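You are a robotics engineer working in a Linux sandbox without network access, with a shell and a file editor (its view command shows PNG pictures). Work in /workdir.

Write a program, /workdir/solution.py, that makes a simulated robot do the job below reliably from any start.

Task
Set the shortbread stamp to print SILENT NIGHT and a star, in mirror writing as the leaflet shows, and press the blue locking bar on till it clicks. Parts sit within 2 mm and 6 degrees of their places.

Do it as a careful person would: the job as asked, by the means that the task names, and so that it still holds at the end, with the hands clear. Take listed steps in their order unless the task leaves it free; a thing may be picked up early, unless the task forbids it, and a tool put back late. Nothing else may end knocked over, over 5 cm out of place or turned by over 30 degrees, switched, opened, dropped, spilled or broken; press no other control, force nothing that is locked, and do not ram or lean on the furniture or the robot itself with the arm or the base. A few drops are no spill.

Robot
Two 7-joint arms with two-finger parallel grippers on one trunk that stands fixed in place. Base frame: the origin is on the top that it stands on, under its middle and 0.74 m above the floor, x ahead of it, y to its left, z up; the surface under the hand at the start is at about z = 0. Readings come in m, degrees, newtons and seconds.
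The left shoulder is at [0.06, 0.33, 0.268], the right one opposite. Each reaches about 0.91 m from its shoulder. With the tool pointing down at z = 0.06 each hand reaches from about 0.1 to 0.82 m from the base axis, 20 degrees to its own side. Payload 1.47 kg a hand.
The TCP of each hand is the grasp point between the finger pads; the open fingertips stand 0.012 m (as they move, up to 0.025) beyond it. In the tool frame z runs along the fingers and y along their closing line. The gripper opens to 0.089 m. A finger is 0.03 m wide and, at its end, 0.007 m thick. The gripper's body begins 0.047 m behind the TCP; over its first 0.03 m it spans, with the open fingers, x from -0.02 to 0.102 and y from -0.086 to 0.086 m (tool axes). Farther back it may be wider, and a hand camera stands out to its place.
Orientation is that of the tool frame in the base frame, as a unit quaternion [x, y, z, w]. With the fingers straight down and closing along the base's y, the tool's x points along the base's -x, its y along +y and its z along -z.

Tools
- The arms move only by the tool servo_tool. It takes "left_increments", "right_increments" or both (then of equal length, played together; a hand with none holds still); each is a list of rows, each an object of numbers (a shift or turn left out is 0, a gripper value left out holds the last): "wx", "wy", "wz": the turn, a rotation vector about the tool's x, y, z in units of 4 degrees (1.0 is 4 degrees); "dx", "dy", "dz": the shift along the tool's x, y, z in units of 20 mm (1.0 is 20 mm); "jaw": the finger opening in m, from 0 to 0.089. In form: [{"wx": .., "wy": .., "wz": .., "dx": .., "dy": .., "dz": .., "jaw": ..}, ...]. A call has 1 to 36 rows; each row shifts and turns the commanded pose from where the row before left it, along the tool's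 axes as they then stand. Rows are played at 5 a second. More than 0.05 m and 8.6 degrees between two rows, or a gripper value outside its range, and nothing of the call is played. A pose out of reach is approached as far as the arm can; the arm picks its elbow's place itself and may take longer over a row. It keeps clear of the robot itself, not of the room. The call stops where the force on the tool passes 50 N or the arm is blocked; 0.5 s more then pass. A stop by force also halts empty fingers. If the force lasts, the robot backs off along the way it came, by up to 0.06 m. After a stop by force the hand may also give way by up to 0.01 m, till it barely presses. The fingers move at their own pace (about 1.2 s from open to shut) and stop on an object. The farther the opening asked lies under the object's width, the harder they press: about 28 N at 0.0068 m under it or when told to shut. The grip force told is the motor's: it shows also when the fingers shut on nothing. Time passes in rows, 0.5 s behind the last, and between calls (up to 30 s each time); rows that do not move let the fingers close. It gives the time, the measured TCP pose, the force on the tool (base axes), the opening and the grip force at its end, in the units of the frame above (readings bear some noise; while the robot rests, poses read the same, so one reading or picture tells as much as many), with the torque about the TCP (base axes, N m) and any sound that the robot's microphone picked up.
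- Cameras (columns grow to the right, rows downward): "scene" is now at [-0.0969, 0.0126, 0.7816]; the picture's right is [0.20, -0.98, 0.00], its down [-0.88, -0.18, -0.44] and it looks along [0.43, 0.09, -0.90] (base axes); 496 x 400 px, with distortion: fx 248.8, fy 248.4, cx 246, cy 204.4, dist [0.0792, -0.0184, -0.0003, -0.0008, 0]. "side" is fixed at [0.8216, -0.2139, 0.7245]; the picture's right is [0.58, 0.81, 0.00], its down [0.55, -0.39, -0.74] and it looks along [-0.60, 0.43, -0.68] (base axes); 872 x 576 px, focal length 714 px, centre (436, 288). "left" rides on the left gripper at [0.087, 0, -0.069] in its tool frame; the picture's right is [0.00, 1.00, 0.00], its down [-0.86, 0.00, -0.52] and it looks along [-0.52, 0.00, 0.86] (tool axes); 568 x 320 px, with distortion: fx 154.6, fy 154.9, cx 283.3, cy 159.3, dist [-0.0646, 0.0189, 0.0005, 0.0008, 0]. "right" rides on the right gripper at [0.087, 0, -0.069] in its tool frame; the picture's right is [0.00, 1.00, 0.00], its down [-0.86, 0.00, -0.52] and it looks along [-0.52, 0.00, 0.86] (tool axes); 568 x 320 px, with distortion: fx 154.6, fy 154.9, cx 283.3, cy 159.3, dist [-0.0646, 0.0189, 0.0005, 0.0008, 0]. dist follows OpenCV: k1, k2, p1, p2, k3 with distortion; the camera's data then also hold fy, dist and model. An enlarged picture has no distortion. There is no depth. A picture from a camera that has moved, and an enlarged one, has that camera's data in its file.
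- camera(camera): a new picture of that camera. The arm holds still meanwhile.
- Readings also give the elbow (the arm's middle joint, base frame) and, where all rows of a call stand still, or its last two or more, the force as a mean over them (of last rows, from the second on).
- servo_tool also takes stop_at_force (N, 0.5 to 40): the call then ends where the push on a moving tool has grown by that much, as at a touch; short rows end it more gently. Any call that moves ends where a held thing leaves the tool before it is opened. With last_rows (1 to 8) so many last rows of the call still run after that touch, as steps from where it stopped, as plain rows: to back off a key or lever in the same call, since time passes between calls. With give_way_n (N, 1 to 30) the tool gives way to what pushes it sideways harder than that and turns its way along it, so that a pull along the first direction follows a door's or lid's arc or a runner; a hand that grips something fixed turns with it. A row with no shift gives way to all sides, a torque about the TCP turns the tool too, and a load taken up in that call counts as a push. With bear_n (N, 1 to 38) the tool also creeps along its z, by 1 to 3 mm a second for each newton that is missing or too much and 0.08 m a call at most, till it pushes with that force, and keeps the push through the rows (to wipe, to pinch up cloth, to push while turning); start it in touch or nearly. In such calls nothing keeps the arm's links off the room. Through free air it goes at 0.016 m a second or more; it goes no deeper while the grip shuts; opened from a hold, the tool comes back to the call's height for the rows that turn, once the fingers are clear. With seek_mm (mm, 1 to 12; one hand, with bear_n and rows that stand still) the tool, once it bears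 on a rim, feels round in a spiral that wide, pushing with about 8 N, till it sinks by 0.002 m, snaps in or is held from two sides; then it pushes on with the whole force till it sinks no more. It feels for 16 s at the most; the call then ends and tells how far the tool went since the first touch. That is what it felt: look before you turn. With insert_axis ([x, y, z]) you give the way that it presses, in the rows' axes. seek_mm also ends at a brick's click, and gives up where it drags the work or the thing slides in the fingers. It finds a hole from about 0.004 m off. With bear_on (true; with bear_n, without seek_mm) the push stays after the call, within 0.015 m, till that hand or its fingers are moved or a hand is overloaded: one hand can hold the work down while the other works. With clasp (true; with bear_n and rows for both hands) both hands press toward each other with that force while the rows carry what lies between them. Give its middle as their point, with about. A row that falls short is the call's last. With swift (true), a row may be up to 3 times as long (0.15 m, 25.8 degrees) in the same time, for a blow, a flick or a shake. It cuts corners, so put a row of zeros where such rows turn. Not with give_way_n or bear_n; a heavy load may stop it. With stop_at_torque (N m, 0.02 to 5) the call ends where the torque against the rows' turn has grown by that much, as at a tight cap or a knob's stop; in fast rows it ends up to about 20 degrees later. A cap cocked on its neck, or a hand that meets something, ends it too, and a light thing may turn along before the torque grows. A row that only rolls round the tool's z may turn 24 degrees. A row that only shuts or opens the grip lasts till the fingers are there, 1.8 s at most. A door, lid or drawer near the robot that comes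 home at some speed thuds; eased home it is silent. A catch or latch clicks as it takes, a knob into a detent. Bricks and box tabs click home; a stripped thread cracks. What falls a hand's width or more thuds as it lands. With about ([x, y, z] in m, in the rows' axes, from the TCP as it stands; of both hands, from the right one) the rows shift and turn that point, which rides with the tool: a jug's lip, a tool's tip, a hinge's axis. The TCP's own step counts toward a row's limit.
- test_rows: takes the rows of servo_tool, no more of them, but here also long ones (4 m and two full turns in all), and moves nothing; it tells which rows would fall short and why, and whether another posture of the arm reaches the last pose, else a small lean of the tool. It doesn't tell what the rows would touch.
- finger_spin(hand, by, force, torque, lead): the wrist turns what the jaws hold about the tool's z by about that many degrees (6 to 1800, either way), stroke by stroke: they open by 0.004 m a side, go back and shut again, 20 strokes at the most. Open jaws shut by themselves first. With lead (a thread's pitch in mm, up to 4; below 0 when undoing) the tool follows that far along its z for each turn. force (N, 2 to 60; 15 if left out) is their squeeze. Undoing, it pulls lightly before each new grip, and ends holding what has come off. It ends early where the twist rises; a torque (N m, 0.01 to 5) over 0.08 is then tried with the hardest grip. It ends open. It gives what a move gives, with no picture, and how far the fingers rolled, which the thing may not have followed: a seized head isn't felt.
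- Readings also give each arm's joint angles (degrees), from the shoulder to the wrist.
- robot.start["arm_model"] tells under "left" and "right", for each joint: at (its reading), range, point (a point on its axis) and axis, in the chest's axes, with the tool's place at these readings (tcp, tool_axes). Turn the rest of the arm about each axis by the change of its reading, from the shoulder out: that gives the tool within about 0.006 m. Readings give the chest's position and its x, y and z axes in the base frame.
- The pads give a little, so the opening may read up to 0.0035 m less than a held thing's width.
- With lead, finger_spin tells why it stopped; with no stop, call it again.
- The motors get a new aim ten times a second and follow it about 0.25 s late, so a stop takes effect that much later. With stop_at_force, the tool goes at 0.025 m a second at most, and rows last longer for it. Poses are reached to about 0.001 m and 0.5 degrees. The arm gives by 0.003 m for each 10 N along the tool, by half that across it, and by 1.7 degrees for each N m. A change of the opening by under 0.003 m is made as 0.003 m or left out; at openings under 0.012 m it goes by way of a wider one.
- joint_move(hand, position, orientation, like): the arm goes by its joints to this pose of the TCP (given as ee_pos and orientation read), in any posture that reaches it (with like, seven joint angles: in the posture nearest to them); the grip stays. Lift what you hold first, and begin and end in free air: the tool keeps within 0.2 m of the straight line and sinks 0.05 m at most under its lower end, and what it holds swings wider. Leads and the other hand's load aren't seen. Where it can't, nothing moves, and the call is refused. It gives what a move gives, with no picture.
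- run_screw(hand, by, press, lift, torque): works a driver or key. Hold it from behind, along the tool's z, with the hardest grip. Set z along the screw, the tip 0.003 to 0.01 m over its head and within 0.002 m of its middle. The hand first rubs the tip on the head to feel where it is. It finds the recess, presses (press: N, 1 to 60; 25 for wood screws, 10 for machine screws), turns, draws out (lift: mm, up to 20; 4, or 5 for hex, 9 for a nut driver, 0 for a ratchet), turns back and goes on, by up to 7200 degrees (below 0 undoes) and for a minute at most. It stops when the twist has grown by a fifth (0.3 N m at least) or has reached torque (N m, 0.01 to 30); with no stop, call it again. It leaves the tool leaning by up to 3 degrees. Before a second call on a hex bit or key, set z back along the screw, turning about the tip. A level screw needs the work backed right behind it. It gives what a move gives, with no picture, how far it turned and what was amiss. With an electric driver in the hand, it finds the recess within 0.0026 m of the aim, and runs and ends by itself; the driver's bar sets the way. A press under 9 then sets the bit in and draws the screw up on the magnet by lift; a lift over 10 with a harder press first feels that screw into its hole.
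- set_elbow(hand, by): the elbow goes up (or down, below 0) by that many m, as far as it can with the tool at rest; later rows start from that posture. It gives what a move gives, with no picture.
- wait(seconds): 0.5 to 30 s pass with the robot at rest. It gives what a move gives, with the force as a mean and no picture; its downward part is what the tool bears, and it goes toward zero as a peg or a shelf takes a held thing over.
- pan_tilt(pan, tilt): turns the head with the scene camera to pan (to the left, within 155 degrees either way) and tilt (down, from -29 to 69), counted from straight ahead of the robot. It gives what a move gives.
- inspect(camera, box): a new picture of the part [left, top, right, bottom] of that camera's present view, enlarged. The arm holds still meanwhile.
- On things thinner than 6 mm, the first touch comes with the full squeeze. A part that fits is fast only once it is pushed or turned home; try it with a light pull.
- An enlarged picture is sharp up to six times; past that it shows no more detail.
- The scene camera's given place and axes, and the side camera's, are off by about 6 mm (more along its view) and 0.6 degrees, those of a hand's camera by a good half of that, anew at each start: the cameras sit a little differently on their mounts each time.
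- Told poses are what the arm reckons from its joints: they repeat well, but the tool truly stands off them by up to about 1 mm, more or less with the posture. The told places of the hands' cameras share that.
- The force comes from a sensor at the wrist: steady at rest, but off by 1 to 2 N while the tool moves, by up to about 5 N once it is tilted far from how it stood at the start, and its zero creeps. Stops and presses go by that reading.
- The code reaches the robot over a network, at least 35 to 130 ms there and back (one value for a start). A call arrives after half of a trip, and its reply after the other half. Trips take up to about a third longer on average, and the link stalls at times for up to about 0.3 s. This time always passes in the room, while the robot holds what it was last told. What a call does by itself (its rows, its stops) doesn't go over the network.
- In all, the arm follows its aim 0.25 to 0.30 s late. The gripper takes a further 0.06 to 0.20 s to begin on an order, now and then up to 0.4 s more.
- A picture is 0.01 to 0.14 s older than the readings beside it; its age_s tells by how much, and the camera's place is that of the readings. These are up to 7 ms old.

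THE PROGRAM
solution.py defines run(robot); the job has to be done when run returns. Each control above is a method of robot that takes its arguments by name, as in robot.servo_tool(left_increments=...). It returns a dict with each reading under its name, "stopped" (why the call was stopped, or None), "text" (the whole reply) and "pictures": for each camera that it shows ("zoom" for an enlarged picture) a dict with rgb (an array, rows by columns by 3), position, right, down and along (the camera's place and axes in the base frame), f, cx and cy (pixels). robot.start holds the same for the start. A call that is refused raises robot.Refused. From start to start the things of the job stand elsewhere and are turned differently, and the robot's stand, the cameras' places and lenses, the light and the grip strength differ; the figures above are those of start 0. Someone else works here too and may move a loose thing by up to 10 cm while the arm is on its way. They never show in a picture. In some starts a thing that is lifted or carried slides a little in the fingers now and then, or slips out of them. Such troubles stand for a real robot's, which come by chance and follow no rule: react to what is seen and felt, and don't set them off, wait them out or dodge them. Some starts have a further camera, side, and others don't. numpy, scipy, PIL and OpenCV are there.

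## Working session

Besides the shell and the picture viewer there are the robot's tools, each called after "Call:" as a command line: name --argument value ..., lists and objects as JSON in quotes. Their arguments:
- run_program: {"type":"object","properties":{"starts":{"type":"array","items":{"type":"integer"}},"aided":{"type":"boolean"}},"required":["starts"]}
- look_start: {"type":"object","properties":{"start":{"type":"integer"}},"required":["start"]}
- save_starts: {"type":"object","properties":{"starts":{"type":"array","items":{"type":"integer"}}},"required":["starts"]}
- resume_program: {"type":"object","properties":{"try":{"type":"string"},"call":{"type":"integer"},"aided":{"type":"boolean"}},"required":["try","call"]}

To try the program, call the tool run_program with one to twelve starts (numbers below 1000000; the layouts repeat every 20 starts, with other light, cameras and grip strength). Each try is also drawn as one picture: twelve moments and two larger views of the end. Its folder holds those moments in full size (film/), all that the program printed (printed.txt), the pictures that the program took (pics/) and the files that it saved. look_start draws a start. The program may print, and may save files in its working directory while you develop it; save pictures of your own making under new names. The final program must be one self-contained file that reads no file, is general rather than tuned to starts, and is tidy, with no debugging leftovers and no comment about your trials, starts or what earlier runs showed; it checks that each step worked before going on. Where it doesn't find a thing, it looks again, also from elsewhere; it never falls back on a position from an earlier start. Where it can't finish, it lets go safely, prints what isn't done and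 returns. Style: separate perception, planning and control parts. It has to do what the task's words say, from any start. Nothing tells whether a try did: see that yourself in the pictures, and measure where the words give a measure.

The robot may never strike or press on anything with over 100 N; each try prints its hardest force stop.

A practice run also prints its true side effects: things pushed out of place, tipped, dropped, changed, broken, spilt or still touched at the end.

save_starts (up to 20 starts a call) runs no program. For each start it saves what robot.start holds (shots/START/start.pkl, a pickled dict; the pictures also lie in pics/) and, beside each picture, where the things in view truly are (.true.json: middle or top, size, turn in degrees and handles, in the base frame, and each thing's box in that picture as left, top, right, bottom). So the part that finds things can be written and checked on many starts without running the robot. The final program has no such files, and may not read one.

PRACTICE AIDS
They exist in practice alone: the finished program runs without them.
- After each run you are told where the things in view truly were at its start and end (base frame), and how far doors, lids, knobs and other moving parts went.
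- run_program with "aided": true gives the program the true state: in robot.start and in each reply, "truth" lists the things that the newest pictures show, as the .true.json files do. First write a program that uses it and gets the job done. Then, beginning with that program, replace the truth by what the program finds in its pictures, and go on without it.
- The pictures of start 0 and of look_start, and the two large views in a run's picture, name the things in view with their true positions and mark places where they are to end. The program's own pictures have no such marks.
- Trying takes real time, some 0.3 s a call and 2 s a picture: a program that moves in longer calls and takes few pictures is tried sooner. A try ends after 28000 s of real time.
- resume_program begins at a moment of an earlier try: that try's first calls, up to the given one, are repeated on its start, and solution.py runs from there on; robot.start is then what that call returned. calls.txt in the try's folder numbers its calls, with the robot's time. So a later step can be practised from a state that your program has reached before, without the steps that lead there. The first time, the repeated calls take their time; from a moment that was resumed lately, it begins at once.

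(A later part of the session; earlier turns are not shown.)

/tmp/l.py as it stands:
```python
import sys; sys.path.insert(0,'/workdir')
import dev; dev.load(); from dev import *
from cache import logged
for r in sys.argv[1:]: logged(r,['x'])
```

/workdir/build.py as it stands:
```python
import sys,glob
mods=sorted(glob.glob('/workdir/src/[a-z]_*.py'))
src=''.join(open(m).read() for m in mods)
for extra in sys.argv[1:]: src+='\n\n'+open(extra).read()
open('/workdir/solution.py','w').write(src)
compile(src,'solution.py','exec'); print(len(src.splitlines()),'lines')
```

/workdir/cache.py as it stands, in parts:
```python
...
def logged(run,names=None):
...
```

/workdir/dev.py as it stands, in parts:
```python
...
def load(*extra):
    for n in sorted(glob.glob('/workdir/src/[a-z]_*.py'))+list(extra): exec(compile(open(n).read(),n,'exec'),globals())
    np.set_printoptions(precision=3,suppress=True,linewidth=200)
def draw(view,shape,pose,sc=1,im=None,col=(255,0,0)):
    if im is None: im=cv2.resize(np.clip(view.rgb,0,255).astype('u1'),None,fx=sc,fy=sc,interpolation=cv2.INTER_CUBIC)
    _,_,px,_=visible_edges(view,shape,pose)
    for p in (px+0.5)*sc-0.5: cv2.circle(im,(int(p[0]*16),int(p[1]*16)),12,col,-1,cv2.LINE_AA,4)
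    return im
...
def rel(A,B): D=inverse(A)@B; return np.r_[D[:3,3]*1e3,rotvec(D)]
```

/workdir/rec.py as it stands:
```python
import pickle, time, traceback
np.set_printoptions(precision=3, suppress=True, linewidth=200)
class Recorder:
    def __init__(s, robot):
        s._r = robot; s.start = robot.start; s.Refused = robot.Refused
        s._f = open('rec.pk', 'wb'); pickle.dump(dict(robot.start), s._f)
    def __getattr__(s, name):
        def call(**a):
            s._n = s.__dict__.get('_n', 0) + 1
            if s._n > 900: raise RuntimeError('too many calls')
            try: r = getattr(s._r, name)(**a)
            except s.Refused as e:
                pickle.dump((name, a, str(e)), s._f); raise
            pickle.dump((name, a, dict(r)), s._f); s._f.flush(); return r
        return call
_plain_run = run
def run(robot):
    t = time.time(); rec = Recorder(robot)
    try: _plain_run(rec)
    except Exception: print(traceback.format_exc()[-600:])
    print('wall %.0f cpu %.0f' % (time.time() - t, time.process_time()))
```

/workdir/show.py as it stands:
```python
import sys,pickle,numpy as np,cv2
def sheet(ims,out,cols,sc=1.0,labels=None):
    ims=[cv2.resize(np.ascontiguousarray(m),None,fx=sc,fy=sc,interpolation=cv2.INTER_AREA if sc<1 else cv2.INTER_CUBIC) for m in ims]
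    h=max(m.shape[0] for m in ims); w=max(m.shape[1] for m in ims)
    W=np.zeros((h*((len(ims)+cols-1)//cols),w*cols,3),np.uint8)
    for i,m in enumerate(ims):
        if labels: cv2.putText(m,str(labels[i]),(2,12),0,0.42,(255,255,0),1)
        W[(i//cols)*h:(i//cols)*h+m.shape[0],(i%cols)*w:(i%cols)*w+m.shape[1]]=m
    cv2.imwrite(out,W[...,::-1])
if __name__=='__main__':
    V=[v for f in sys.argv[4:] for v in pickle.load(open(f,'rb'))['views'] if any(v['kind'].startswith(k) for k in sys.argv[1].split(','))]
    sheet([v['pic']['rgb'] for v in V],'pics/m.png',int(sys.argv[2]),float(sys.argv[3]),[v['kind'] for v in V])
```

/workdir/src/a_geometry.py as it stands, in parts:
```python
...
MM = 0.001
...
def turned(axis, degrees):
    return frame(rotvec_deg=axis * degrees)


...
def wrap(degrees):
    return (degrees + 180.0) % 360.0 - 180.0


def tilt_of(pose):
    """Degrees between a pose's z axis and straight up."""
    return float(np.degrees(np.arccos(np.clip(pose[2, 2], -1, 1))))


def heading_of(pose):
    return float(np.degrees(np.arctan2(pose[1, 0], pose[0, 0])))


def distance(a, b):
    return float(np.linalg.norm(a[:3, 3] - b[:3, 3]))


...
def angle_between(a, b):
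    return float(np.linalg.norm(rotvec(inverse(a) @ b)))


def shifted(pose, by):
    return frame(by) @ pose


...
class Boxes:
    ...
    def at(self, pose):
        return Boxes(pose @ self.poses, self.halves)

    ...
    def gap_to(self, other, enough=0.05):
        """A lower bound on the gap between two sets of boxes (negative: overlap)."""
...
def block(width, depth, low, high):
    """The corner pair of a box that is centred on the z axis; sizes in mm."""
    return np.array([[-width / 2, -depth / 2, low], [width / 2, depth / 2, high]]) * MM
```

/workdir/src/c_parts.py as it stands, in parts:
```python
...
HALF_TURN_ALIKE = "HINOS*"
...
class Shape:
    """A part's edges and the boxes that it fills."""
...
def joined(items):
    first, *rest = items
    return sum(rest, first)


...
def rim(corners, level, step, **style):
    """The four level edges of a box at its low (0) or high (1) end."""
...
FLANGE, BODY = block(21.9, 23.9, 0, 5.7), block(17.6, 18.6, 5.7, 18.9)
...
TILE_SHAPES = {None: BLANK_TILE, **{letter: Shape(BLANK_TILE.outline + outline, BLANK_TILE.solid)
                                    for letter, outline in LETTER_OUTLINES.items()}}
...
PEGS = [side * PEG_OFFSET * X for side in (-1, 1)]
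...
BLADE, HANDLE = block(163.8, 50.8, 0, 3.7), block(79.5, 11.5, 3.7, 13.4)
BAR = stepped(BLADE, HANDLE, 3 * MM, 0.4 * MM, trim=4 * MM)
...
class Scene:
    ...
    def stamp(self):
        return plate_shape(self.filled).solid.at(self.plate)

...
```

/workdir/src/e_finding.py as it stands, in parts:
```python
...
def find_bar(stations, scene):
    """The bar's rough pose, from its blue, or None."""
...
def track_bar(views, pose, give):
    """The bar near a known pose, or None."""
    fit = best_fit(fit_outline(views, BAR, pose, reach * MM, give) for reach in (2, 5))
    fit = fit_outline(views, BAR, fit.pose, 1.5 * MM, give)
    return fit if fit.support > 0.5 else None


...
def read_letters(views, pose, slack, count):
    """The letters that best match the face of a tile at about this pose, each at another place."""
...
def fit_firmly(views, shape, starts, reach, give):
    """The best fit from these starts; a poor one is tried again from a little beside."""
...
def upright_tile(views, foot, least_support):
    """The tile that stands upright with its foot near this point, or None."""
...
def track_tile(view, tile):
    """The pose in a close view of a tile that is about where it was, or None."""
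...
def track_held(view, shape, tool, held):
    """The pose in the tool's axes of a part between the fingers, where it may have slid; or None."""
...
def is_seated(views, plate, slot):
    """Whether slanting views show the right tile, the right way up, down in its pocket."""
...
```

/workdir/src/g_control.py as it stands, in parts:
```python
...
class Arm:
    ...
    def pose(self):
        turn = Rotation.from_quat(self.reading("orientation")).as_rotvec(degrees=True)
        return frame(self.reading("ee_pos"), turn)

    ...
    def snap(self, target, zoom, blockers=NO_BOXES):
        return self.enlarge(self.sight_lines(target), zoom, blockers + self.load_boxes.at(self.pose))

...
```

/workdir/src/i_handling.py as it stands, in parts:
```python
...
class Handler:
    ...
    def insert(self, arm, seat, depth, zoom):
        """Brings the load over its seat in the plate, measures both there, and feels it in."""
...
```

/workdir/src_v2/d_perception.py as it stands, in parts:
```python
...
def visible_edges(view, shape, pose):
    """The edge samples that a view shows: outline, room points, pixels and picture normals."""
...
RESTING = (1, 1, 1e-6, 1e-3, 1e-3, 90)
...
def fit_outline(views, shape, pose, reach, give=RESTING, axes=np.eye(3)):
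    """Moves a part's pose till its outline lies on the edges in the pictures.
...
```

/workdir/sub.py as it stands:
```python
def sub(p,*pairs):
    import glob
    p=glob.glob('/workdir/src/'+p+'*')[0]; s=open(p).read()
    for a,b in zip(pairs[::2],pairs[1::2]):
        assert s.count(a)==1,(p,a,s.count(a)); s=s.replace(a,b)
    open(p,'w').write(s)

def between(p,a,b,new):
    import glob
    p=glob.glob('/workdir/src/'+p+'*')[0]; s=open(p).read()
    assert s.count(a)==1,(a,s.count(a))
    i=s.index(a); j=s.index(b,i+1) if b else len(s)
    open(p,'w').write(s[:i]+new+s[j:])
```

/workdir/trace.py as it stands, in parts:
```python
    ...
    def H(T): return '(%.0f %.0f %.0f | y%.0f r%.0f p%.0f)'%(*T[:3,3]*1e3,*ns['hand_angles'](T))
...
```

```bash
cd /workdir && cat > /tmp/p.py <<'EOF'
from sub import sub,between
between('e_','def track_tile(','def track_held(','''def track_tile(view, tile):
    """The pose in a close view of a tile that is about where it was, or None."""
    fit = fit_firmly([view], TILE_SHAPES[tile.letter], [tile.pose], 2 * MM, RESTING)
    if not (tile.upright and tile.letter):
        return fit.pose if fit.support > 0.5 else None
    better = upright_tile([view], tile.pose[:3, 3], max(0.65, fit.support + 0.02))
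    if better is None:
        return fit.pose if fit.support > 0.68 else None
    turned_round = tile.letter in HALF_TURN_ALIKE and angle_between(better.pose, tile.pose) > 90
    return better.pose @ turned(Z, 180 * turned_round) if better.letter == tile.letter else None


''')
between('e_','def is_seated(',None,'''def is_seated(views, plate, slot):
    """Whether slanting views show a tile down in this pocket."""
    seat, shape = plate @ slot.seat, TILE_SHAPES[slot.letter]
    above_plate = Shape(shape.outline[shape.outline.points[:, 2] > BODY[0, 2] + MM], shape.solid)
    fit = fit_firmly(views, above_plate, [seat], 1.5 * MM, RESTING)
    return fit.support > 0.55 and distance(fit.pose, seat) < 1.8 * MM and angle_between(fit.pose, seat) < 5


def reads_right(views, plate, slot):
    """Whether the tile in this pocket shows the right letter, the right way up."""
    seat = plate @ slot.seat
    reading, = read_letters(views, seat, 3 * MM, 1)
    period = 45 if slot.letter == "*" else 180 if slot.letter in HALF_TURN_ALIKE else 360
    turn = wrap((heading_of(reading.pose) - heading_of(seat)) * 360 / period) * period / 360
    return reading.letter == slot.letter and reading.match > 0.55 and abs(turn) <= 10
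''')
sub('h_','''                seated |= {slot for slot in scene.filled - seated if is_seated(views, fit.pose, slot)}
''','''                seated |= {slot for slot in scene.filled - seated
                           if is_seated(views, fit.pose, slot) and reads_right(views, fit.pose, slot)}
''')
EOF
python3 /tmp/p.py; cat > /tmp/a.py <<'EOF'
import sys; sys.path.insert(0,'/workdir')
import dev; dev.load(); from dev import *
from cache import logged
S={1:[],2:[]};H={1:[],2:[]};M=[]
for run in ('018_start4','018_start6','017_start3','017_start0'):
    for n,k,a,o in logged(run,['track_tile','is_seated']):
        if n=='track_tile':
            p=track_tile(*a)
            if (p is None)!=(o is None) or (p is not None and (distance(p,o)>0.5*MM or angle_between(p,o)>1)): print(run,k,a[1].letter,p is not None,o is not None, '' if p is None or o is None else rel(o,p))
        else:
            views,plate,slot=a; kind=min(len(views),2)
            seat,shape=plate@slot.seat,TILE_SHAPES[slot.letter]
            ap=Shape(shape.outline[shape.outline.points[:,2]>BODY[0,2]+MM],shape.solid)
            f=fit_firmly(views,ap,[seat],1.5*MM,RESTING); S[kind].append((round(f.support,2),round(distance(f.pose,seat)*1e3,1),slot.letter))
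            for dz in (3,5): H[kind].append((dz,is_seated(views,shifted(plate,-dz*MM*Z),slot)))
            if kind==2: M.append((reads_right(*a),round(read_letters(views,seat,3*MM,1)[0].match,2),slot.letter,run,k))
for k in S: print(k,len(S[k]),sorted(S[k])[:6],max(s[1] for s in S[k]),'raised but passed:',[(dz,sum(p for d,p in H[k] if d==dz)) for dz in (3,5)])
print(sorted(M)[:8])
EOF
python3 /tmp/a.py
```

```text
018_start6 151 None True False 
018_start6 181 None True True [-0.935 -0.006  0.667  0.072  0.002  0.101]
018_start6 228 N True False 
018_start6 256 N True False 
1 48 [(0.74, 0.5, 'I'), (0.74, 0.5, 'N'), (0.76, 0.5, 'H'), (0.77, 0.6, 'N'), (0.77, 0.6, 'T'), (0.78, 0.5, 'I')] 1.1 raised but passed: [(3, 13), (5, 2)]
2 111 [(0.7, 0.8, 'S'), (0.71, 0.2, 'I'), (0.71, 0.4, 'L'), (0.71, 0.7, 'S'), (0.72, 0.5, 'L'), (0.72, 0.5, 'L')] 1.3 raised but passed: [(3, 93), (5, 57)]
[(True, 0.81, 'G', '018_start6', 437), (True, 0.82, 'E', '018_start6', 121), (True, 0.83, 'S', '017_start3', 349), (True, 0.84, 'E', '018_start6', 154), (True, 0.84, 'E', '018_start6', 259), (True, 0.84, 'S', '018_start6', 121), (True, 0.84, 'S', '018_start6', 154), (True, 0.84, 'S', '018_start6', 259)]
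```

```bash
cd /workdir && cat > /tmp/p.py <<'EOF'
from sub import sub,between
sub('e_','return fit.support > 0.55 and distance(fit.pose, seat)','return fit.support > 0.62 and distance(fit.pose, seat)')
between('e_','def track_bar(','''

# =====''','''def track_bar(view, pose):
    """The bar near a known pose, of which the height is least sure; or None."""
    give = (1, 1, 3 * MM, 2, 2, 90)
    starts = [shifted(pose, rise * MM * Z) for rise in (0, -7, 7, -14, 14, -21)]
    fits = [fit_outline([view], BAR, start, reach * MM, give) for start in starts for reach in (2, 5)]
    fit = max((fit_outline([view], BAR, fit.pose, 1.5 * MM, give) for fit in fits), key=lambda fit: fit.support)
    return fit if fit.support > 0.5 else None
''')
sub('i_','track_bar([arm.snap(planned[:3, 3], 1.6)], planned, (1, 1, 1.5 * MM, 2, 2, 90))','track_bar(arm.snap(planned[:3, 3], 1.6), planned)')
EOF
python3 /tmp/p.py; sed -n '/^def track_bar/,/^TILE_TINT/p' src/e_finding.py; python3 /tmp/l.py 018_start7; cat > /tmp/a.py <<'EOF'
import sys; sys.path.insert(0,'/workdir')
import dev; dev.load(); from dev import *
from cache import logged
for run in ('018_start7','018_start4','018_start6','017_start3','017_start0'):
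    for n,k,a,o in logged(run,['track_bar']):
        for dz in (0,10,-8):
            t=time.time(); f=track_bar(a[0][0],shifted(a[1],dz*MM*Z))
            print(run,k,dz,a[1][:3,3]*1e3,None if o is None else (o.pose[:3,3]*1e3,round(o.support,2)),None if f is None else (f.pose[:3,3]*1e3,round(tilt_of(f.pose),1),round(f.support,2)),'%.1f'%(time.time()-t))
EOF
python3 /tmp/a.py
```

```text
def track_bar(view, pose):
    """The bar near a known pose, of which the height is least sure; or None."""
    give = (1, 1, 3 * MM, 2, 2, 90)
    starts = [shifted(pose, rise * MM * Z) for rise in (0, -7, 7, -14, 14, -21)]
    fits = [fit_outline([view], BAR, start, reach * MM, give) for start in starts for reach in (2, 5)]
    fit = max((fit_outline([view], BAR, fit.pose, 1.5 * MM, give) for fit in fits), key=lambda fit: fit.support)
    return fit if fit.support > 0.5 else None


# =============================================================================
# Perception: finding and reading tiles
# =============================================================================

TILE_TINT = (-0.04, -0.2)
018_start7 507 0 [ 404.221 -113.377   35.329] None None 0.3
018_start7 507 10 [ 404.221 -113.377   35.329] None None 0.3
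018_start7 507 -8 [ 404.221 -113.377   35.329] None None 0.4
018_start7 533 0 [ 409.206 -115.751   16.604] (array([ 408.042, -114.575,   15.562]), 0.83) (array([ 408.04 , -114.572,   15.551]), 4.4, 0.83) 0.4
018_start7 533 10 [ 409.206 -115.751   16.604] (array([ 408.042, -114.575,   15.562]), 0.83) (array([ 408.04 , -114.574,   15.555]), 4.4, 0.83) 0.4
018_start7 533 -8 [ 409.206 -115.751   16.604] (array([ 408.042, -114.575,   15.562]), 0.83) (array([ 408.039, -114.572,   15.553]), 4.4, 0.83) 0.4
018_start4 414 0 [405.535 -57.495  14.18 ] (array([406.051, -57.315,  13.6  ]), 0.82) (array([406.053, -57.314,  13.593]), 3.1, 0.82) 0.4
018_start4 414 10 [405.535 -57.495  14.18 ] (array([406.051, -57.315,  13.6  ]), 0.82) (array([406.051, -57.315,  13.599]), 3.1, 0.82) 0.4
018_start4 414 -8 [405.535 -57.495  14.18 ] (array([406.051, -57.315,  13.6  ]), 0.82) (array([406.054, -57.314,  13.597]), 3.1, 0.82) 0.4
018_start6 440 0 [384.002 -48.762  17.078] (array([383.638, -48.809,  17.623]), 0.83) (array([383.638, -48.81 ,  17.622]), 0.8, 0.83) 0.3
018_start6 440 10 [384.002 -48.762  17.078] (array([383.638, -48.809,  17.623]), 0.83) (array([383.639, -48.807,  17.63 ]), 0.8, 0.83) 0.3
018_start6 440 -8 [384.002 -48.762  17.078] (array([383.638, -48.809,  17.623]), 0.83) (array([383.663, -48.818,  17.589]), 0.6, 0.86) 0.3
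017_start3 371 0 [399.767  52.366  17.551] (array([400.567,  50.925,  17.119]), 0.89) (array([400.568,  50.924,  17.113]), 0.8, 0.89) 0.3
017_start3 371 10 [399.767  52.366  17.551] (array([400.567,  50.925,  17.119]), 0.89) (array([400.567,  50.925,  17.119]), 0.8, 0.89) 0.3
017_start3 371 -8 [399.767  52.366  17.551] (array([400.567,  50.925,  17.119]), 0.89) (array([400.567,  50.925,  17.119]), 0.8, 0.89) 0.3
017_start0 420 0 [399.997 149.939  18.058] (array([399.993, 149.059,  17.64 ]), 0.84) (array([399.994, 149.059,  17.645]), 1.0, 0.84) 0.3
017_start0 420 10 [399.997 149.939  18.058] (array([399.993, 149.059,  17.64 ]), 0.84) (array([399.993, 149.058,  17.639]), 1.1, 0.84) 0.3
017_start0 420 -8 [399.997 149.939  18.058] (array([399.993, 149.059,  17.64 ]), 0.84) (array([399.998, 149.049,  17.6  ]), 1.0, 0.84) 0.3
```

```bash
cd /workdir && cat > /tmp/a.py <<'EOF'
import sys; sys.path.insert(0,'/workdir')
import dev; dev.load(); from dev import *
from cache import logged
orig=dev.best_fit
def spy(fits):
    fits=list(fits); spy.fits=fits; return orig(fits)
dev.best_fit=spy
ims=[]
for n,k,a,o in logged('018_start7',['find_bar']):
    find_bar(*a)
    print(k,[(int(f.pose[2,3]*1e3),round(f.support,2),f.samples) for f in sorted(spy.fits,key=lambda f:-f.merit)[:7]])
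    if k==467:
        for V in a[0]:
            for v in V:
                if len(visible_edges(v,BAR,o)[1])>30: ims.append(draw(v,BAR,o,1.4))
sheet(ims,'pics/m.png',2)
EOF
python3 /tmp/a.py
```

```text
40 [(29, 0.62, 794), (31, 0.62, 794), (27, 0.61, 796), (35, 0.6, 795), (29, 0.58, 783), (28, 0.58, 786), (30, 0.58, 780)]
149 [(16, 0.58, 926), (16, 0.58, 926), (30, 0.56, 934), (31, 0.56, 935), (33, 0.53, 927), (28, 0.52, 929), (30, 0.52, 926)]
218 [(30, 0.61, 746), (31, 0.61, 745), (31, 0.61, 742), (17, 0.58, 755), (21, 0.58, 751), (27, 0.57, 732), (29, 0.57, 727)]
346 [(30, 0.6, 792), (32, 0.6, 792), (16, 0.6, 785), (36, 0.58, 792), (24, 0.57, 792), (35, 0.56, 788), (27, 0.56, 782)]
467 [(33, 0.54, 936), (35, 0.54, 937), (36, 0.51, 934), (13, 0.51, 929), (37, 0.51, 923), (24, 0.5, 935), (35, 0.5, 924)]
527 [(16, 0.63, 766), (29, 0.63, 755), (31, 0.62, 756), (33, 0.6, 751), (22, 0.58, 761), (26, 0.58, 748), (28, 0.57, 746)]
```

View /workdir/pics/m.png

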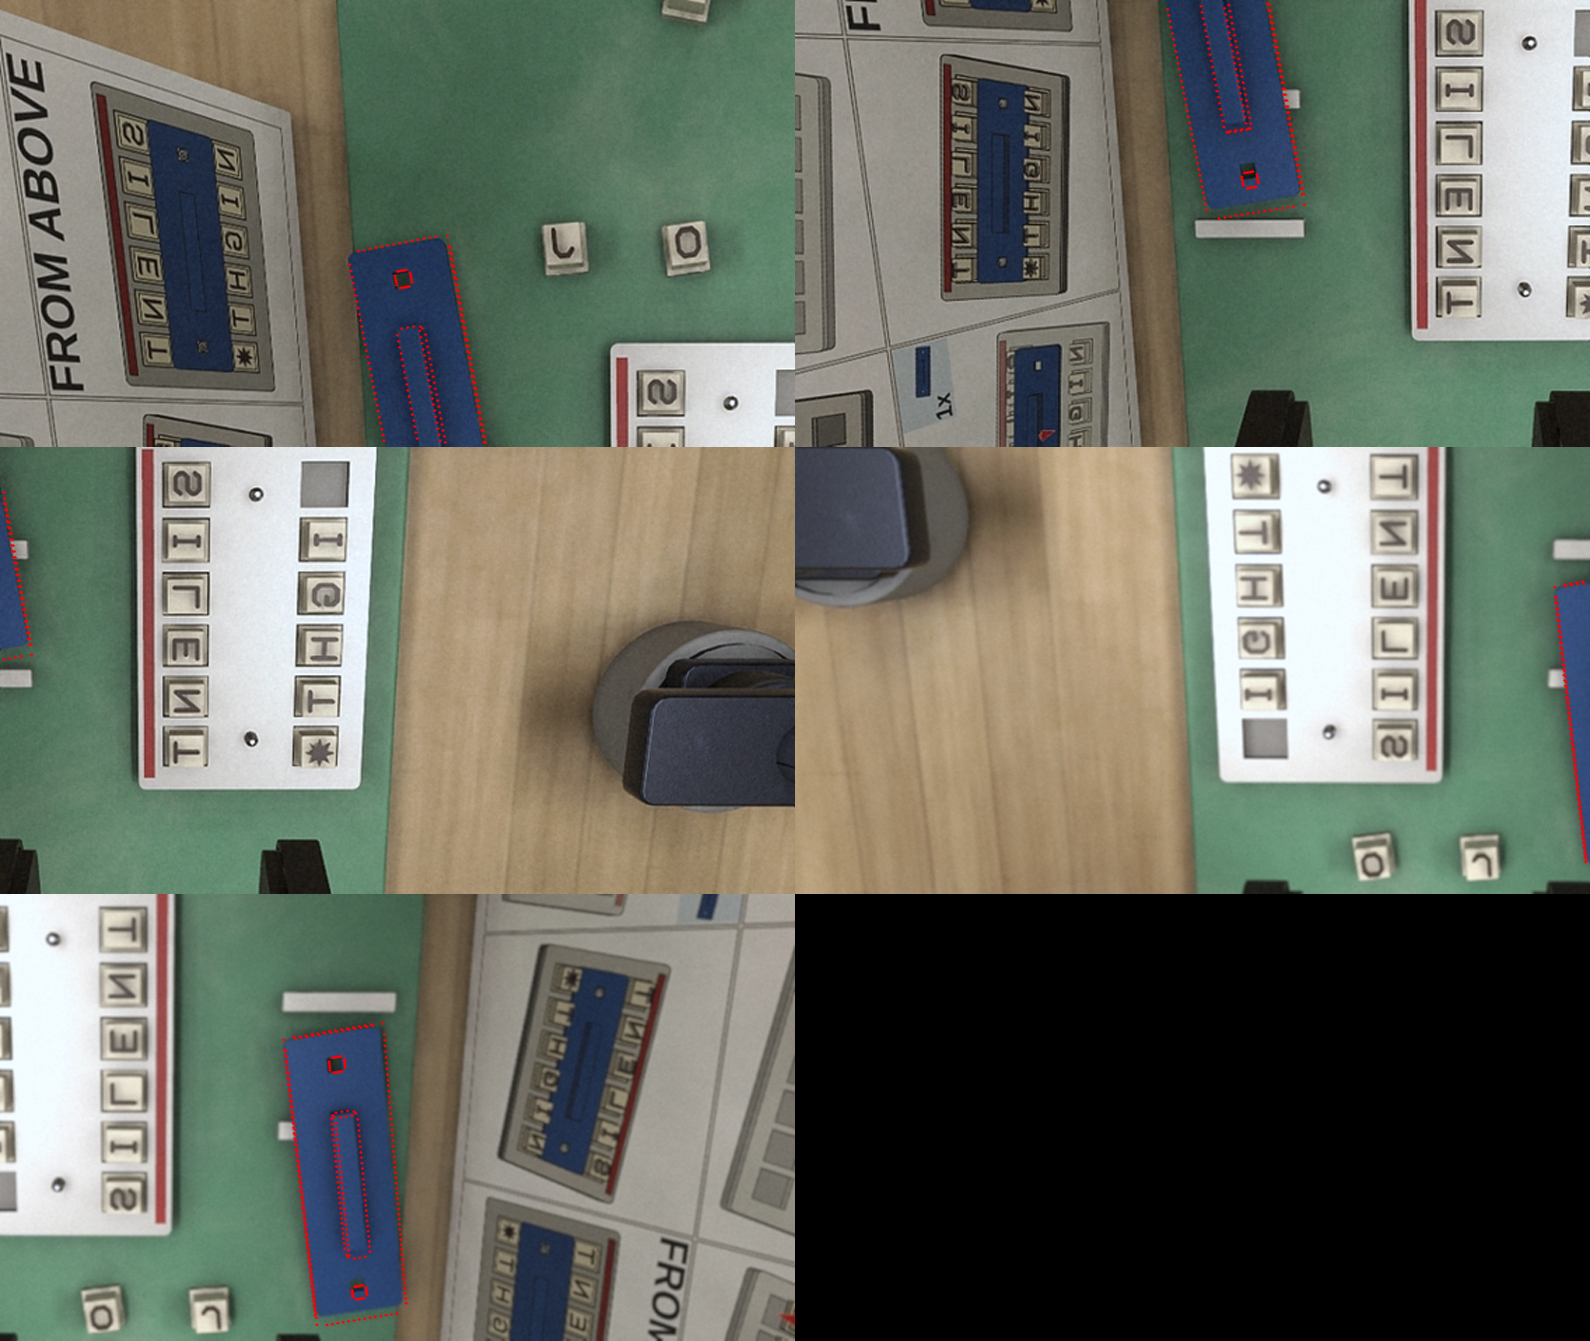

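```bash
cd /workdir && cat > /tmp/p.py <<'EOF'
from sub import sub,between
sub('e_','''            for z, along in itertools.product((0.012, 0.019, 0.026, 0.034, 0.042), (0, -5 * MM, 5 * MM)):
''','''            on_plate = BAR.solid.at(pose).gap_to(scene.stamp()) < 0
            levels = (0.004, 0.011, 0.017) + (0.026, 0.034, 0.042) * on_plate
            for z, along in itertools.product(levels, (0, -5 * MM, 5 * MM)):
''','(0, -7, 7, -14, 14, -21)]','(0, -7, 7, -14, 14)]')
sub('c_','''BAR.outline += joined([rim(block(7.9, 7.9, 3.7, 3.7) + peg, 1, MM, dark=True) for peg in PEGS])
''','''BLADE_TOP = rim(BLADE, 1, MM, relief=0.4 * MM, trim=4 * MM)
BAR.outline += joined([BLADE_TOP[BLADE_TOP.side[:, 0] != 0]]
                      + [rim(block(7.9, 7.9, 3.7, 3.7) + peg, 1, MM, dark=True) for peg in PEGS])
''')
EOF
python3 /tmp/p.py; cat > /tmp/a.py <<'EOF'
import sys; sys.path.insert(0,'/workdir')
import dev; dev.load(); from dev import *
from cache import logged
for run in ('018_start7','018_start4','018_start6','017_start3','017_start0'):
    for n,k,a,o in logged(run,['track_bar','find_bar','track_held']):
        if n=='find_bar':
            p=find_bar(*a); print(run,k,n,o[:3,3]*1e3,p[:3,3]*1e3,round(tilt_of(p),1))
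        elif n=='track_bar':
            f=track_bar(a[0][0],p); print(run,k,n,None if f is None else (f.pose[:3,3]*1e3,round(tilt_of(f.pose),1),round(f.support,2)))
        elif len(a[1].solid.poses)==2 and a[1].solid.halves[0,0]>0.05:
            print(run,k,n,a[3][:3,3]*1e3,o[:3,3]*1e3,track_held(a[0],BAR,a[2],a[3])[:3,3]*1e3)
EOF
python3 /tmp/a.py; python3 build.py rec.py
```

```text
018_start7 40 find_bar [ 404.873 -113.661   31.282] [ 409.087 -115.35    16.079] 3.2
018_start7 149 find_bar [ 409.228 -115.654   16.093] [ 409.331 -115.591   15.971] 3.8
018_start7 218 find_bar [ 405.187 -114.47    30.791] [ 407.748 -115.57    17.493] 2.2
018_start7 346 find_bar [ 405.181 -114.356   30.354] [ 409.172 -115.795   16.501] 2.9
018_start7 467 find_bar [ 404.221 -113.377   35.329] [ 409.454 -115.813   14.208] 3.5
018_start7 507 track_bar (array([ 408.968, -115.595,   15.602]), 3.9, 0.89)
018_start7 527 find_bar [ 409.206 -115.751   16.604] [ 409.154 -115.73    16.773] 3.2
018_start7 533 track_bar (array([ 408.04 , -114.646,   15.594]), 4.3, 0.87)
018_start7 540 track_held [-0.004  0.    30.519] [ 0.274  0.299 30.292] [ 0.261  0.289 30.26 ]
018_start4 40 find_bar [405.803 -57.536  14.253] [405.715 -57.485  14.596] 3.1
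018_start4 142 find_bar [405.715 -57.639  13.532] [405.606 -57.577  13.988] 2.9
018_start4 210 find_bar [405.898 -57.569  13.657] [405.84  -57.527  13.867] 3.3
018_start4 255 find_bar [405.535 -57.495  14.18 ] [405.522 -57.507  14.211] 2.6
018_start4 414 track_bar (array([406.066, -57.338,  13.647]), 3.1, 0.85)
018_start4 421 track_held [-0.568  0.    30.985] [-0.188 -0.873 31.018] [-0.193 -0.874 31.015]
018_start6 40 find_bar [383.932 -49.093  17.113] [383.789 -49.116  17.771] 0.7
018_start6 138 find_bar [384.032 -48.838  17.325] [383.954 -48.839  17.671] 0.7
018_start6 170 find_bar [384.301 -48.647  16.152] [384.225 -48.675  16.535] 1.1
018_start6 248 find_bar [383.826 -48.904  17.598] [383.796 -48.903  17.762] 1.1
018_start6 276 find_bar [384.002 -48.762  17.078] [383.907 -48.741  17.607] 0.7
018_start6 440 track_bar (array([383.651, -48.753,  17.677]), 0.8, 0.86)
018_start6 447 track_held [-0.207 -0.    30.183] [ 0.043  0.809 30.081] [ 0.024  0.814 30.031]
017_start3 41 find_bar [400.01   52.581  15.386] [399.688  52.542  16.81 ] 1.0
017_start3 322 find_bar [399.996  52.193  16.82 ] [399.806  52.19   17.627] 0.4
017_start3 365 find_bar [399.767  52.366  17.551] [399.701  52.356  17.837] 0.6
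017_start3 371 track_bar (array([400.598,  50.977,  17.132]), 0.5, 0.91)
017_start3 378 track_held [-0.42  -0.    30.275] [-1.182  0.471 35.583] [-1.175  0.473 35.572]
017_start0 41 find_bar [400.975 149.835  17.229] [400.926 149.856  17.345] 0.5
017_start0 215 find_bar [399.997 149.939  18.058] [400.201 149.896  18.097] 0.3
017_start0 420 track_bar (array([400.036, 149.112,  17.716]), 0.6, 0.86)
017_start0 427 track_held [-0.183 -0.    30.563] [ 0.13   1.055 30.795] [ 0.119  1.051 30.755]
2225 lines
```

Call:
run_program --starts '[21,25,30,11,34,15]'

```text
start 21: the program ran to its end; ended at 10 s after 4 calls; force stops 0; side effects: none; picture: runs/020_start21/film.png
truly, at the start (base frame, m): stamp plate middle [0.237, -0.055, 0.024], turned -133.0 degrees; letter s tile middle [0.376, -0.385, 0.021], turned 21.0 degrees; letter i tile middle [0.343, 0.2, 0.021], turned 125.0 degrees; letter l tile middle [0.293, 0.252, 0.021], turned 36.0 degrees; letter e tile middle [0.413, 0.159, 0.021], turned -136.0 degrees; letter n tile middle [0.19, -0.251, 0.021], turned 72.0 degrees; letter t tile middle [0.348, 0.097, 0.021], turned -18.0 degrees; letter n tile middle [0.237, -0.373, 0.021], turned -162.0 degrees; letter i tile middle [0.274, 0.2, 0.021], turned -171.0 degrees; letter g tile middle [0.388, -0.224, 0.021], turned -10.0 degrees; letter h tile middle [0.217, 0.158, 0.021], turned -116.0 degrees; letter t tile middle [0.248, 0.11, 0.021], turned 144.0 degrees; star tile middle [0.386, -0.326, 0.021], turned 10.0 degrees; locking bar middle [0.396, -0.059, 0.025], turned -91.0 degrees; shortbread stamp leaflet middle [0.562, -0.094, 0.133], turned -90.0 degrees; green work board middle [0.301, -0.057, 0.009], turned -91.0 degrees
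truly, at the end (base frame, m): stamp plate middle [0.237, -0.055, 0.024], turned -133.0 degrees; letter s tile middle [0.376, -0.385, 0.021], turned 21.0 degrees; letter i tile middle [0.343, 0.2, 0.021], turned 125.0 degrees; letter l tile middle [0.293, 0.252, 0.021], turned 36.0 degrees; letter e tile middle [0.413, 0.159, 0.021], turned -136.0 degrees; letter n tile middle [0.19, -0.251, 0.021], turned 72.0 degrees; letter t tile middle [0.348, 0.097, 0.021], turned -18.0 degrees; letter n tile middle [0.237, -0.373, 0.021], turned -162.0 degrees; letter i tile middle [0.274, 0.2, 0.021], turned -171.0 degrees; letter g tile middle [0.388, -0.224, 0.021], turned -10.0 degrees; letter h tile middle [0.217, 0.158, 0.021], turned -116.0 degrees; letter t tile middle [0.248, 0.11, 0.021], turned 144.0 degrees; star tile middle [0.386, -0.326, 0.021], turned 10.0 degrees; locking bar middle [0.396, -0.059, 0.025], turned -91.0 degrees; letter y tile middle [0.263, -0.312, 0.021], turned -12.0 degrees; letter j tile middle [0.327, -0.198, 0.021], turned -177.0 degrees
Trouble: the stamp plate was not found.
Trouble: the stamp plate was not found.
Trouble: the stamp plate was not found.
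Trouble: the stamp plate was not found.
Trouble: the stamp plate was not found.
Trouble: the stamp plate was not found.
Trouble: the stamp plate was not found.
Not done: the bar is not locked. Tiles that are not set: T N E L I S * T H G I N.
wall 16 cpu 6

start 25: the program ran to its end; ended at 10 s after 4 calls; force stops 0; side effects: none; picture: runs/020_start25/film.png
truly, at the start (base frame, m): stamp plate middle [0.266, 0.006, 0.024], turned -90.0 degrees; letter s tile middle [0.343, -0.285, 0.021], turned 105.0 degrees; letter i tile middle [0.34, 0.271, 0.021], turned -26.0 degrees; letter l tile middle [0.15, 0.183, 0.015], turned 65.0 degrees; letter e tile middle [0.411, 0.17, 0.021], turned -47.0 degrees; letter n tile middle [0.337, -0.227, 0.021], turned 54.0 degrees; letter t tile middle [0.417, 0.107, 0.021], turned 50.0 degrees; letter n tile middle [0.372, -0.339, 0.021], turned 87.0 degrees; letter i tile middle [0.276, 0.31, 0.021], turned 111.0 degrees; letter g tile middle [0.348, -0.176, 0.021], turned -67.0 degrees; letter h tile middle [0.156, 0.223, 0.017], turned 45.0 degrees; letter t tile middle [0.384, 0.247, 0.021], turned -161.0 degrees; star tile middle [0.198, -0.298, 0.021], turned 37.0 degrees; locking bar middle [0.413, -0.063, 0.023], turned -81.0 degrees; shortbread stamp leaflet middle [0.579, -0.024, 0.133], turned -91.0 degrees; green work board middle [0.306, 0.006, 0.009], turned -90.0 degrees
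truly, at the end (base frame, m): stamp plate middle [0.266, 0.006, 0.024], turned -90.0 degrees; letter s tile middle [0.343, -0.285, 0.021], turned 105.0 degrees; letter i tile middle [0.34, 0.271, 0.021], turned -26.0 degrees; letter l tile middle [0.15, 0.183, 0.015], turned 65.0 degrees; letter e tile middle [0.411, 0.17, 0.021], turned -47.0 degrees; letter n tile middle [0.337, -0.227, 0.021], turned 54.0 degrees; letter t tile middle [0.417, 0.107, 0.021], turned 50.0 degrees; letter n tile middle [0.372, -0.339, 0.021], turned 87.0 degrees; letter i tile middle [0.276, 0.31, 0.021], turned 111.0 degrees; letter g tile middle [0.348, -0.176, 0.021], turned -67.0 degrees; letter h tile middle [0.156, 0.223, 0.017], turned 45.0 degrees; letter t tile middle [0.384, 0.247, 0.021], turned -161.0 degrees; star tile middle [0.198, -0.298, 0.021], turned 37.0 degrees; locking bar middle [0.413, -0.063, 0.023], turned -81.0 degrees; letter y tile middle [0.273, -0.25, 0.021], turned -10.0 degrees; letter j tile middle [0.335, -0.134, 0.021], turned -175.0 degrees
Trouble: the stamp plate was not found.
Trouble: the stamp plate was not found.
Trouble: the stamp plate was not found.
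Trouble: the stamp plate was not found.
Trouble: the stamp plate was not found.
Trouble: the stamp plate was not found.
Trouble: the stamp plate was not found.
Not done: the bar is not locked. Tiles that are not set: T N E L I S * T H G I N.
wall 15 cpu 7

start 30: the program ran to its end; ended at 582 s after 387 calls; force stops 0; side effects: none; picture: runs/020_start30/film.png
truly, at the start (base frame, m): stamp plate middle [0.265, 0.0, 0.024], turned -90.0 degrees; letter s tile middle [0.339, -0.346, 0.021], turned 134.0 degrees; letter i tile middle [0.166, 0.249, 0.021], turned 39.0 degrees; letter l tile middle [0.174, 0.194, 0.021], turned -177.0 degrees; letter e tile middle [0.382, 0.184, 0.021], turned 47.0 degrees; letter n tile middle [0.276, -0.212, 0.021], turned -9.0 degrees; letter t tile middle [0.318, 0.14, 0.021], turned -89.0 degrees; letter n tile middle [0.201, -0.264, 0.021], turned -98.0 degrees; letter i tile middle [0.211, 0.264, 0.021], turned 41.0 degrees; letter g tile middle [0.434, -0.217, 0.021], turned 93.0 degrees; letter h tile middle [0.217, 0.217, 0.021], turned 88.0 degrees; letter t tile middle [0.253, 0.311, 0.021], turned 122.0 degrees; star tile middle [0.139, -0.186, 0.01], turned 176.0 degrees; locking bar middle [0.4, 0.0, 0.025], turned -90.0 degrees; shortbread stamp leaflet middle [0.581, 0.028, 0.133], turned -91.0 degrees; letter j tile middle [0.334, -0.14, 0.021], turned -175.0 degrees
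truly, at the end (base frame, m): stamp plate middle [0.265, 0.0, 0.024], turned -90.0 degrees; letter s tile middle [0.301, -0.07, 0.031], turned -89.0 degrees; letter i tile middle [0.301, -0.042, 0.031], turned -90.0 degrees; letter l tile middle [0.302, -0.014, 0.031], turned -89.0 degrees; letter e tile middle [0.301, 0.014, 0.031], turned -90.0 degrees; letter n tile middle [0.302, 0.041, 0.031], turned 90.0 degrees; letter t tile middle [0.301, 0.07, 0.031], turned -90.0 degrees; letter n tile middle [0.23, -0.071, 0.031], turned -90.0 degrees; letter i tile middle [0.23, -0.042, 0.031], turned -90.0 degrees; letter g tile middle [0.229, -0.015, 0.031], turned -90.0 degrees; letter h tile middle [0.229, 0.013, 0.031], turned 90.0 degrees; letter t tile middle [0.23, 0.042, 0.031], turned -90.0 degrees; star tile middle [0.229, 0.069, 0.031], turned -89.0 degrees; locking bar middle [0.265, 0.0, 0.033], turned -90.0 degrees; letter y tile middle [0.272, -0.256, 0.021], turned -10.0 degrees
The stamp is set and its bar has clicked home.
wall 813 cpu 61

start 11: the program ran to its end; ended at 565 s after 405 calls; force stops 0; side effects: none; picture: runs/020_start11/film.png
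truly, at the start (base frame, m): stamp plate middle [0.267, 0.061, 0.024], turned -90.0 degrees; letter s tile middle [0.14, -0.121, 0.01], turned 159.0 degrees; letter i tile middle [0.316, 0.333, 0.021], turned 55.0 degrees; letter l tile middle [0.173, 0.309, 0.021], turned 178.0 degrees; letter e tile middle [0.32, 0.268, 0.021], turned 160.0 degrees; letter n tile middle [0.378, -0.215, 0.021], turned -19.0 degrees; letter t tile middle [0.336, 0.201, 0.021], turned -85.0 degrees; letter n tile middle [0.232, -0.25, 0.021], turned -47.0 degrees; letter i tile middle [0.242, 0.376, 0.021], turned -1.0 degrees; letter g tile middle [0.407, -0.138, 0.021], turned -110.0 degrees; letter h tile middle [0.277, 0.199, 0.021], turned 6.0 degrees; letter t tile middle [0.38, 0.339, 0.021], turned 96.0 degrees; star tile middle [0.307, -0.251, 0.021], turned -110.0 degrees; locking bar middle [0.412, 0.159, 0.022], turned 80.0 degrees; letter j tile middle [0.337, -0.079, 0.021], turned -175.0 degrees; letter y tile middle [0.276, -0.195, 0.021], turned -10.0 degrees
truly, at the end (base frame, m): stamp plate middle [0.267, 0.062, 0.024], turned -90.0 degrees; letter s tile middle [0.304, -0.008, 0.031], turned -90.0 degrees; letter i tile middle [0.303, 0.021, 0.031], turned 90.0 degrees; letter l tile middle [0.303, 0.049, 0.031], turned -90.0 degrees; letter e tile middle [0.303, 0.076, 0.031], turned -90.0 degrees; letter n tile middle [0.303, 0.104, 0.031], turned 90.0 degrees; letter t tile middle [0.303, 0.132, 0.031], turned -90.0 degrees; letter n tile middle [0.231, -0.008, 0.031], turned -90.0 degrees; letter i tile middle [0.232, 0.02, 0.031], turned -90.0 degrees; letter g tile middle [0.232, 0.048, 0.031], turned -90.0 degrees; letter h tile middle [0.232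, 0.076, 0.031], turned -90.0 degrees; letter t tile middle [0.231, 0.104, 0.031], turned -90.0 degrees; star tile middle [0.231, 0.132, 0.031], turned -90.0 degrees; locking bar middle [0.267, 0.062, 0.033], turned 90.0 degrees; letter y tile middle [0.276, -0.195, 0.021], turned -10.0 degrees
Trouble: the fingers did not get hold of the part.
Trouble: the left arm did not get through: stopped in row 3 (left hand): the held thing left the tool; the commanded pose is now the measured one.
The stamp is set and its bar has clicked home.
wall 828 cpu 62

start 34: the program ran to its end; ended at 813 s after 543 calls; force stops 0; side effects: none; picture: runs/020_start34/film.png
truly, at the start (base frame, m): stamp plate middle [0.22, 0.118, 0.024], turned -93.0 degrees; letter s tile middle [0.156, -0.051, 0.017], turned -135.0 degrees; letter i tile middle [0.221, 0.265, 0.021], turned 12.0 degrees; letter l tile middle [0.177, 0.29, 0.021], turned -33.0 degrees; letter e tile middle [0.315, 0.102, 0.021], turned -137.0 degrees; letter n tile middle [0.258, -0.291, 0.021], turned 51.0 degrees; letter t tile middle [0.408, 0.238, 0.021], turned -151.0 degrees; letter n tile middle [0.167, -0.222, 0.021], turned 171.0 degrees; letter i tile middle [0.393, 0.303, 0.021], turned 116.0 degrees; letter g tile middle [0.344, 0.031, 0.021], turned -141.0 degrees; letter h tile middle [0.306, 0.365, 0.021], turned -142.0 degrees; letter t tile middle [0.314, 0.294, 0.021], turned 43.0 degrees; star tile middle [0.235, -0.145, 0.021], turned -174.0 degrees; locking bar middle [0.4, 0.05, 0.025], turned -90.0 degrees; shortbread stamp leaflet middle [0.581, -0.004, 0.133], turned -89.0 degrees; letter j tile middle [0.334, -0.09, 0.021], turned -175.0 degrees
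truly, at the end (base frame, m): stamp plate middle [0.221, 0.119, 0.024], turned -93.0 degrees; letter s tile middle [0.253, 0.048, 0.031], turned -93.0 degrees; letter i tile middle [0.183, 0.08, 0.031], turned 87.0 degrees; letter l tile middle [0.257, 0.104, 0.031], turned -93.0 degrees; letter e tile middle [0.258, 0.132, 0.031], turned -93.0 degrees; letter n tile middle [0.182, 0.051, 0.031], turned -93.0 degrees; letter t tile middle [0.188, 0.163, 0.031], turned -93.0 degrees; letter n tile middle [0.259, 0.159, 0.031], turned -93.0 degrees; letter i tile middle [0.255, 0.076, 0.031], turned 87.0 degrees; letter g tile middle [0.184, 0.107, 0.031], turned -93.0 degrees; letter h tile middle [0.186, 0.135, 0.031], turned 87.0 degrees; letter t tile middle [0.26, 0.188, 0.031], turned -93.0 degrees; star tile middle [0.189, 0.191, 0.031], turned -93.0 degrees; locking bar middle [0.221, 0.119, 0.033], turned -93.0 degrees; letter y tile middle [0.272, -0.206, 0.021], turned -10.0 degrees
Trouble: the left arm did not get through: stopped (left hand): the held thing left the tool; the commanded pose is now the measured one.
Trouble: the left arm did not get through: stopped (left hand): the held thing left the tool; the commanded pose is now the measured one.
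Trouble: a tile is not where it was.
The stamp is set and its bar has clicked home.
wall 1153 cpu 142

start 15: the program ran to its end; ended at 455 s after 320 calls; force stops 0; side effects: none; picture: runs/020_start15/film.png
truly, at the start (base frame, m): stamp plate middle [0.222, 0.05, 0.024], turned 150.0 degrees; letter s tile middle [0.282, -0.281, 0.021], turned 25.0 degrees; letter i tile middle [0.25, 0.426, 0.01], turned 75.0 degrees; letter l tile middle [0.198, 0.209, 0.021], turned -135.0 degrees; letter e tile middle [0.33, 0.222, 0.021], turned 94.0 degrees; letter n tile middle [0.183, -0.288, 0.021], turned -163.0 degrees; letter t tile middle [0.418, 0.174, 0.021], turned -16.0 degrees; letter n tile middle [0.326, -0.261, 0.021], turned -167.0 degrees; letter i tile middle [0.419, 0.288, 0.021], turned -144.0 degrees; letter g tile middle [0.389, -0.116, 0.021], turned 138.0 degrees; letter h tile middle [0.31, 0.344, 0.021], turned -172.0 degrees; letter t tile middle [0.309, 0.273, 0.021], turned 86.0 degrees; star tile middle [0.257, -0.146, 0.021], turned 176.0 degrees; locking bar middle [0.4, 0.05, 0.025], turned -90.0 degrees; shortbread stamp leaflet middle [0.573, 0.118, 0.133], turned -93.0 degrees; letter j tile middle [0.334, -0.09, 0.021], turned -175.0 degrees
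truly, at the end (base frame, m): stamp plate middle [0.221, 0.051, 0.024], turned 150.0 degrees; letter s tile middle [0.143, 0.054, 0.031], turned -30.0 degrees; letter i tile middle [0.203, 0.103, 0.031], turned 150.0 degrees; letter l tile middle [0.191, 0.027, 0.031], turned 150.0 degrees; letter e tile middle [0.215, 0.013, 0.031], turned 150.0 degrees; letter n tile middle [0.179, 0.117, 0.031], turned -30.0 degrees; letter t tile middle [0.276, 0.061, 0.031], turned 150.0 degrees; letter n tile middle [0.239, -0.002, 0.031], turned 150.0 degrees; letter i tile middle [0.167, 0.041, 0.031], turned 150.0 degrees; letter g tile middle [0.227, 0.089, 0.031], turned 150.0 degrees; letter h tile middle [0.251, 0.075, 0.031], turned 150.0 degrees; letter t tile middle [0.264, -0.016, 0.031], turned 150.0 degrees; star tile middle [0.3, 0.047, 0.031], turned 150.0 degrees; locking bar middle [0.221, 0.051, 0.033], turned -30.0 degrees; letter y tile middle [0.272, -0.206, 0.021], turned -10.0 degrees
The stamp is set and its bar has clicked home.
wall 682 cpu 42
```

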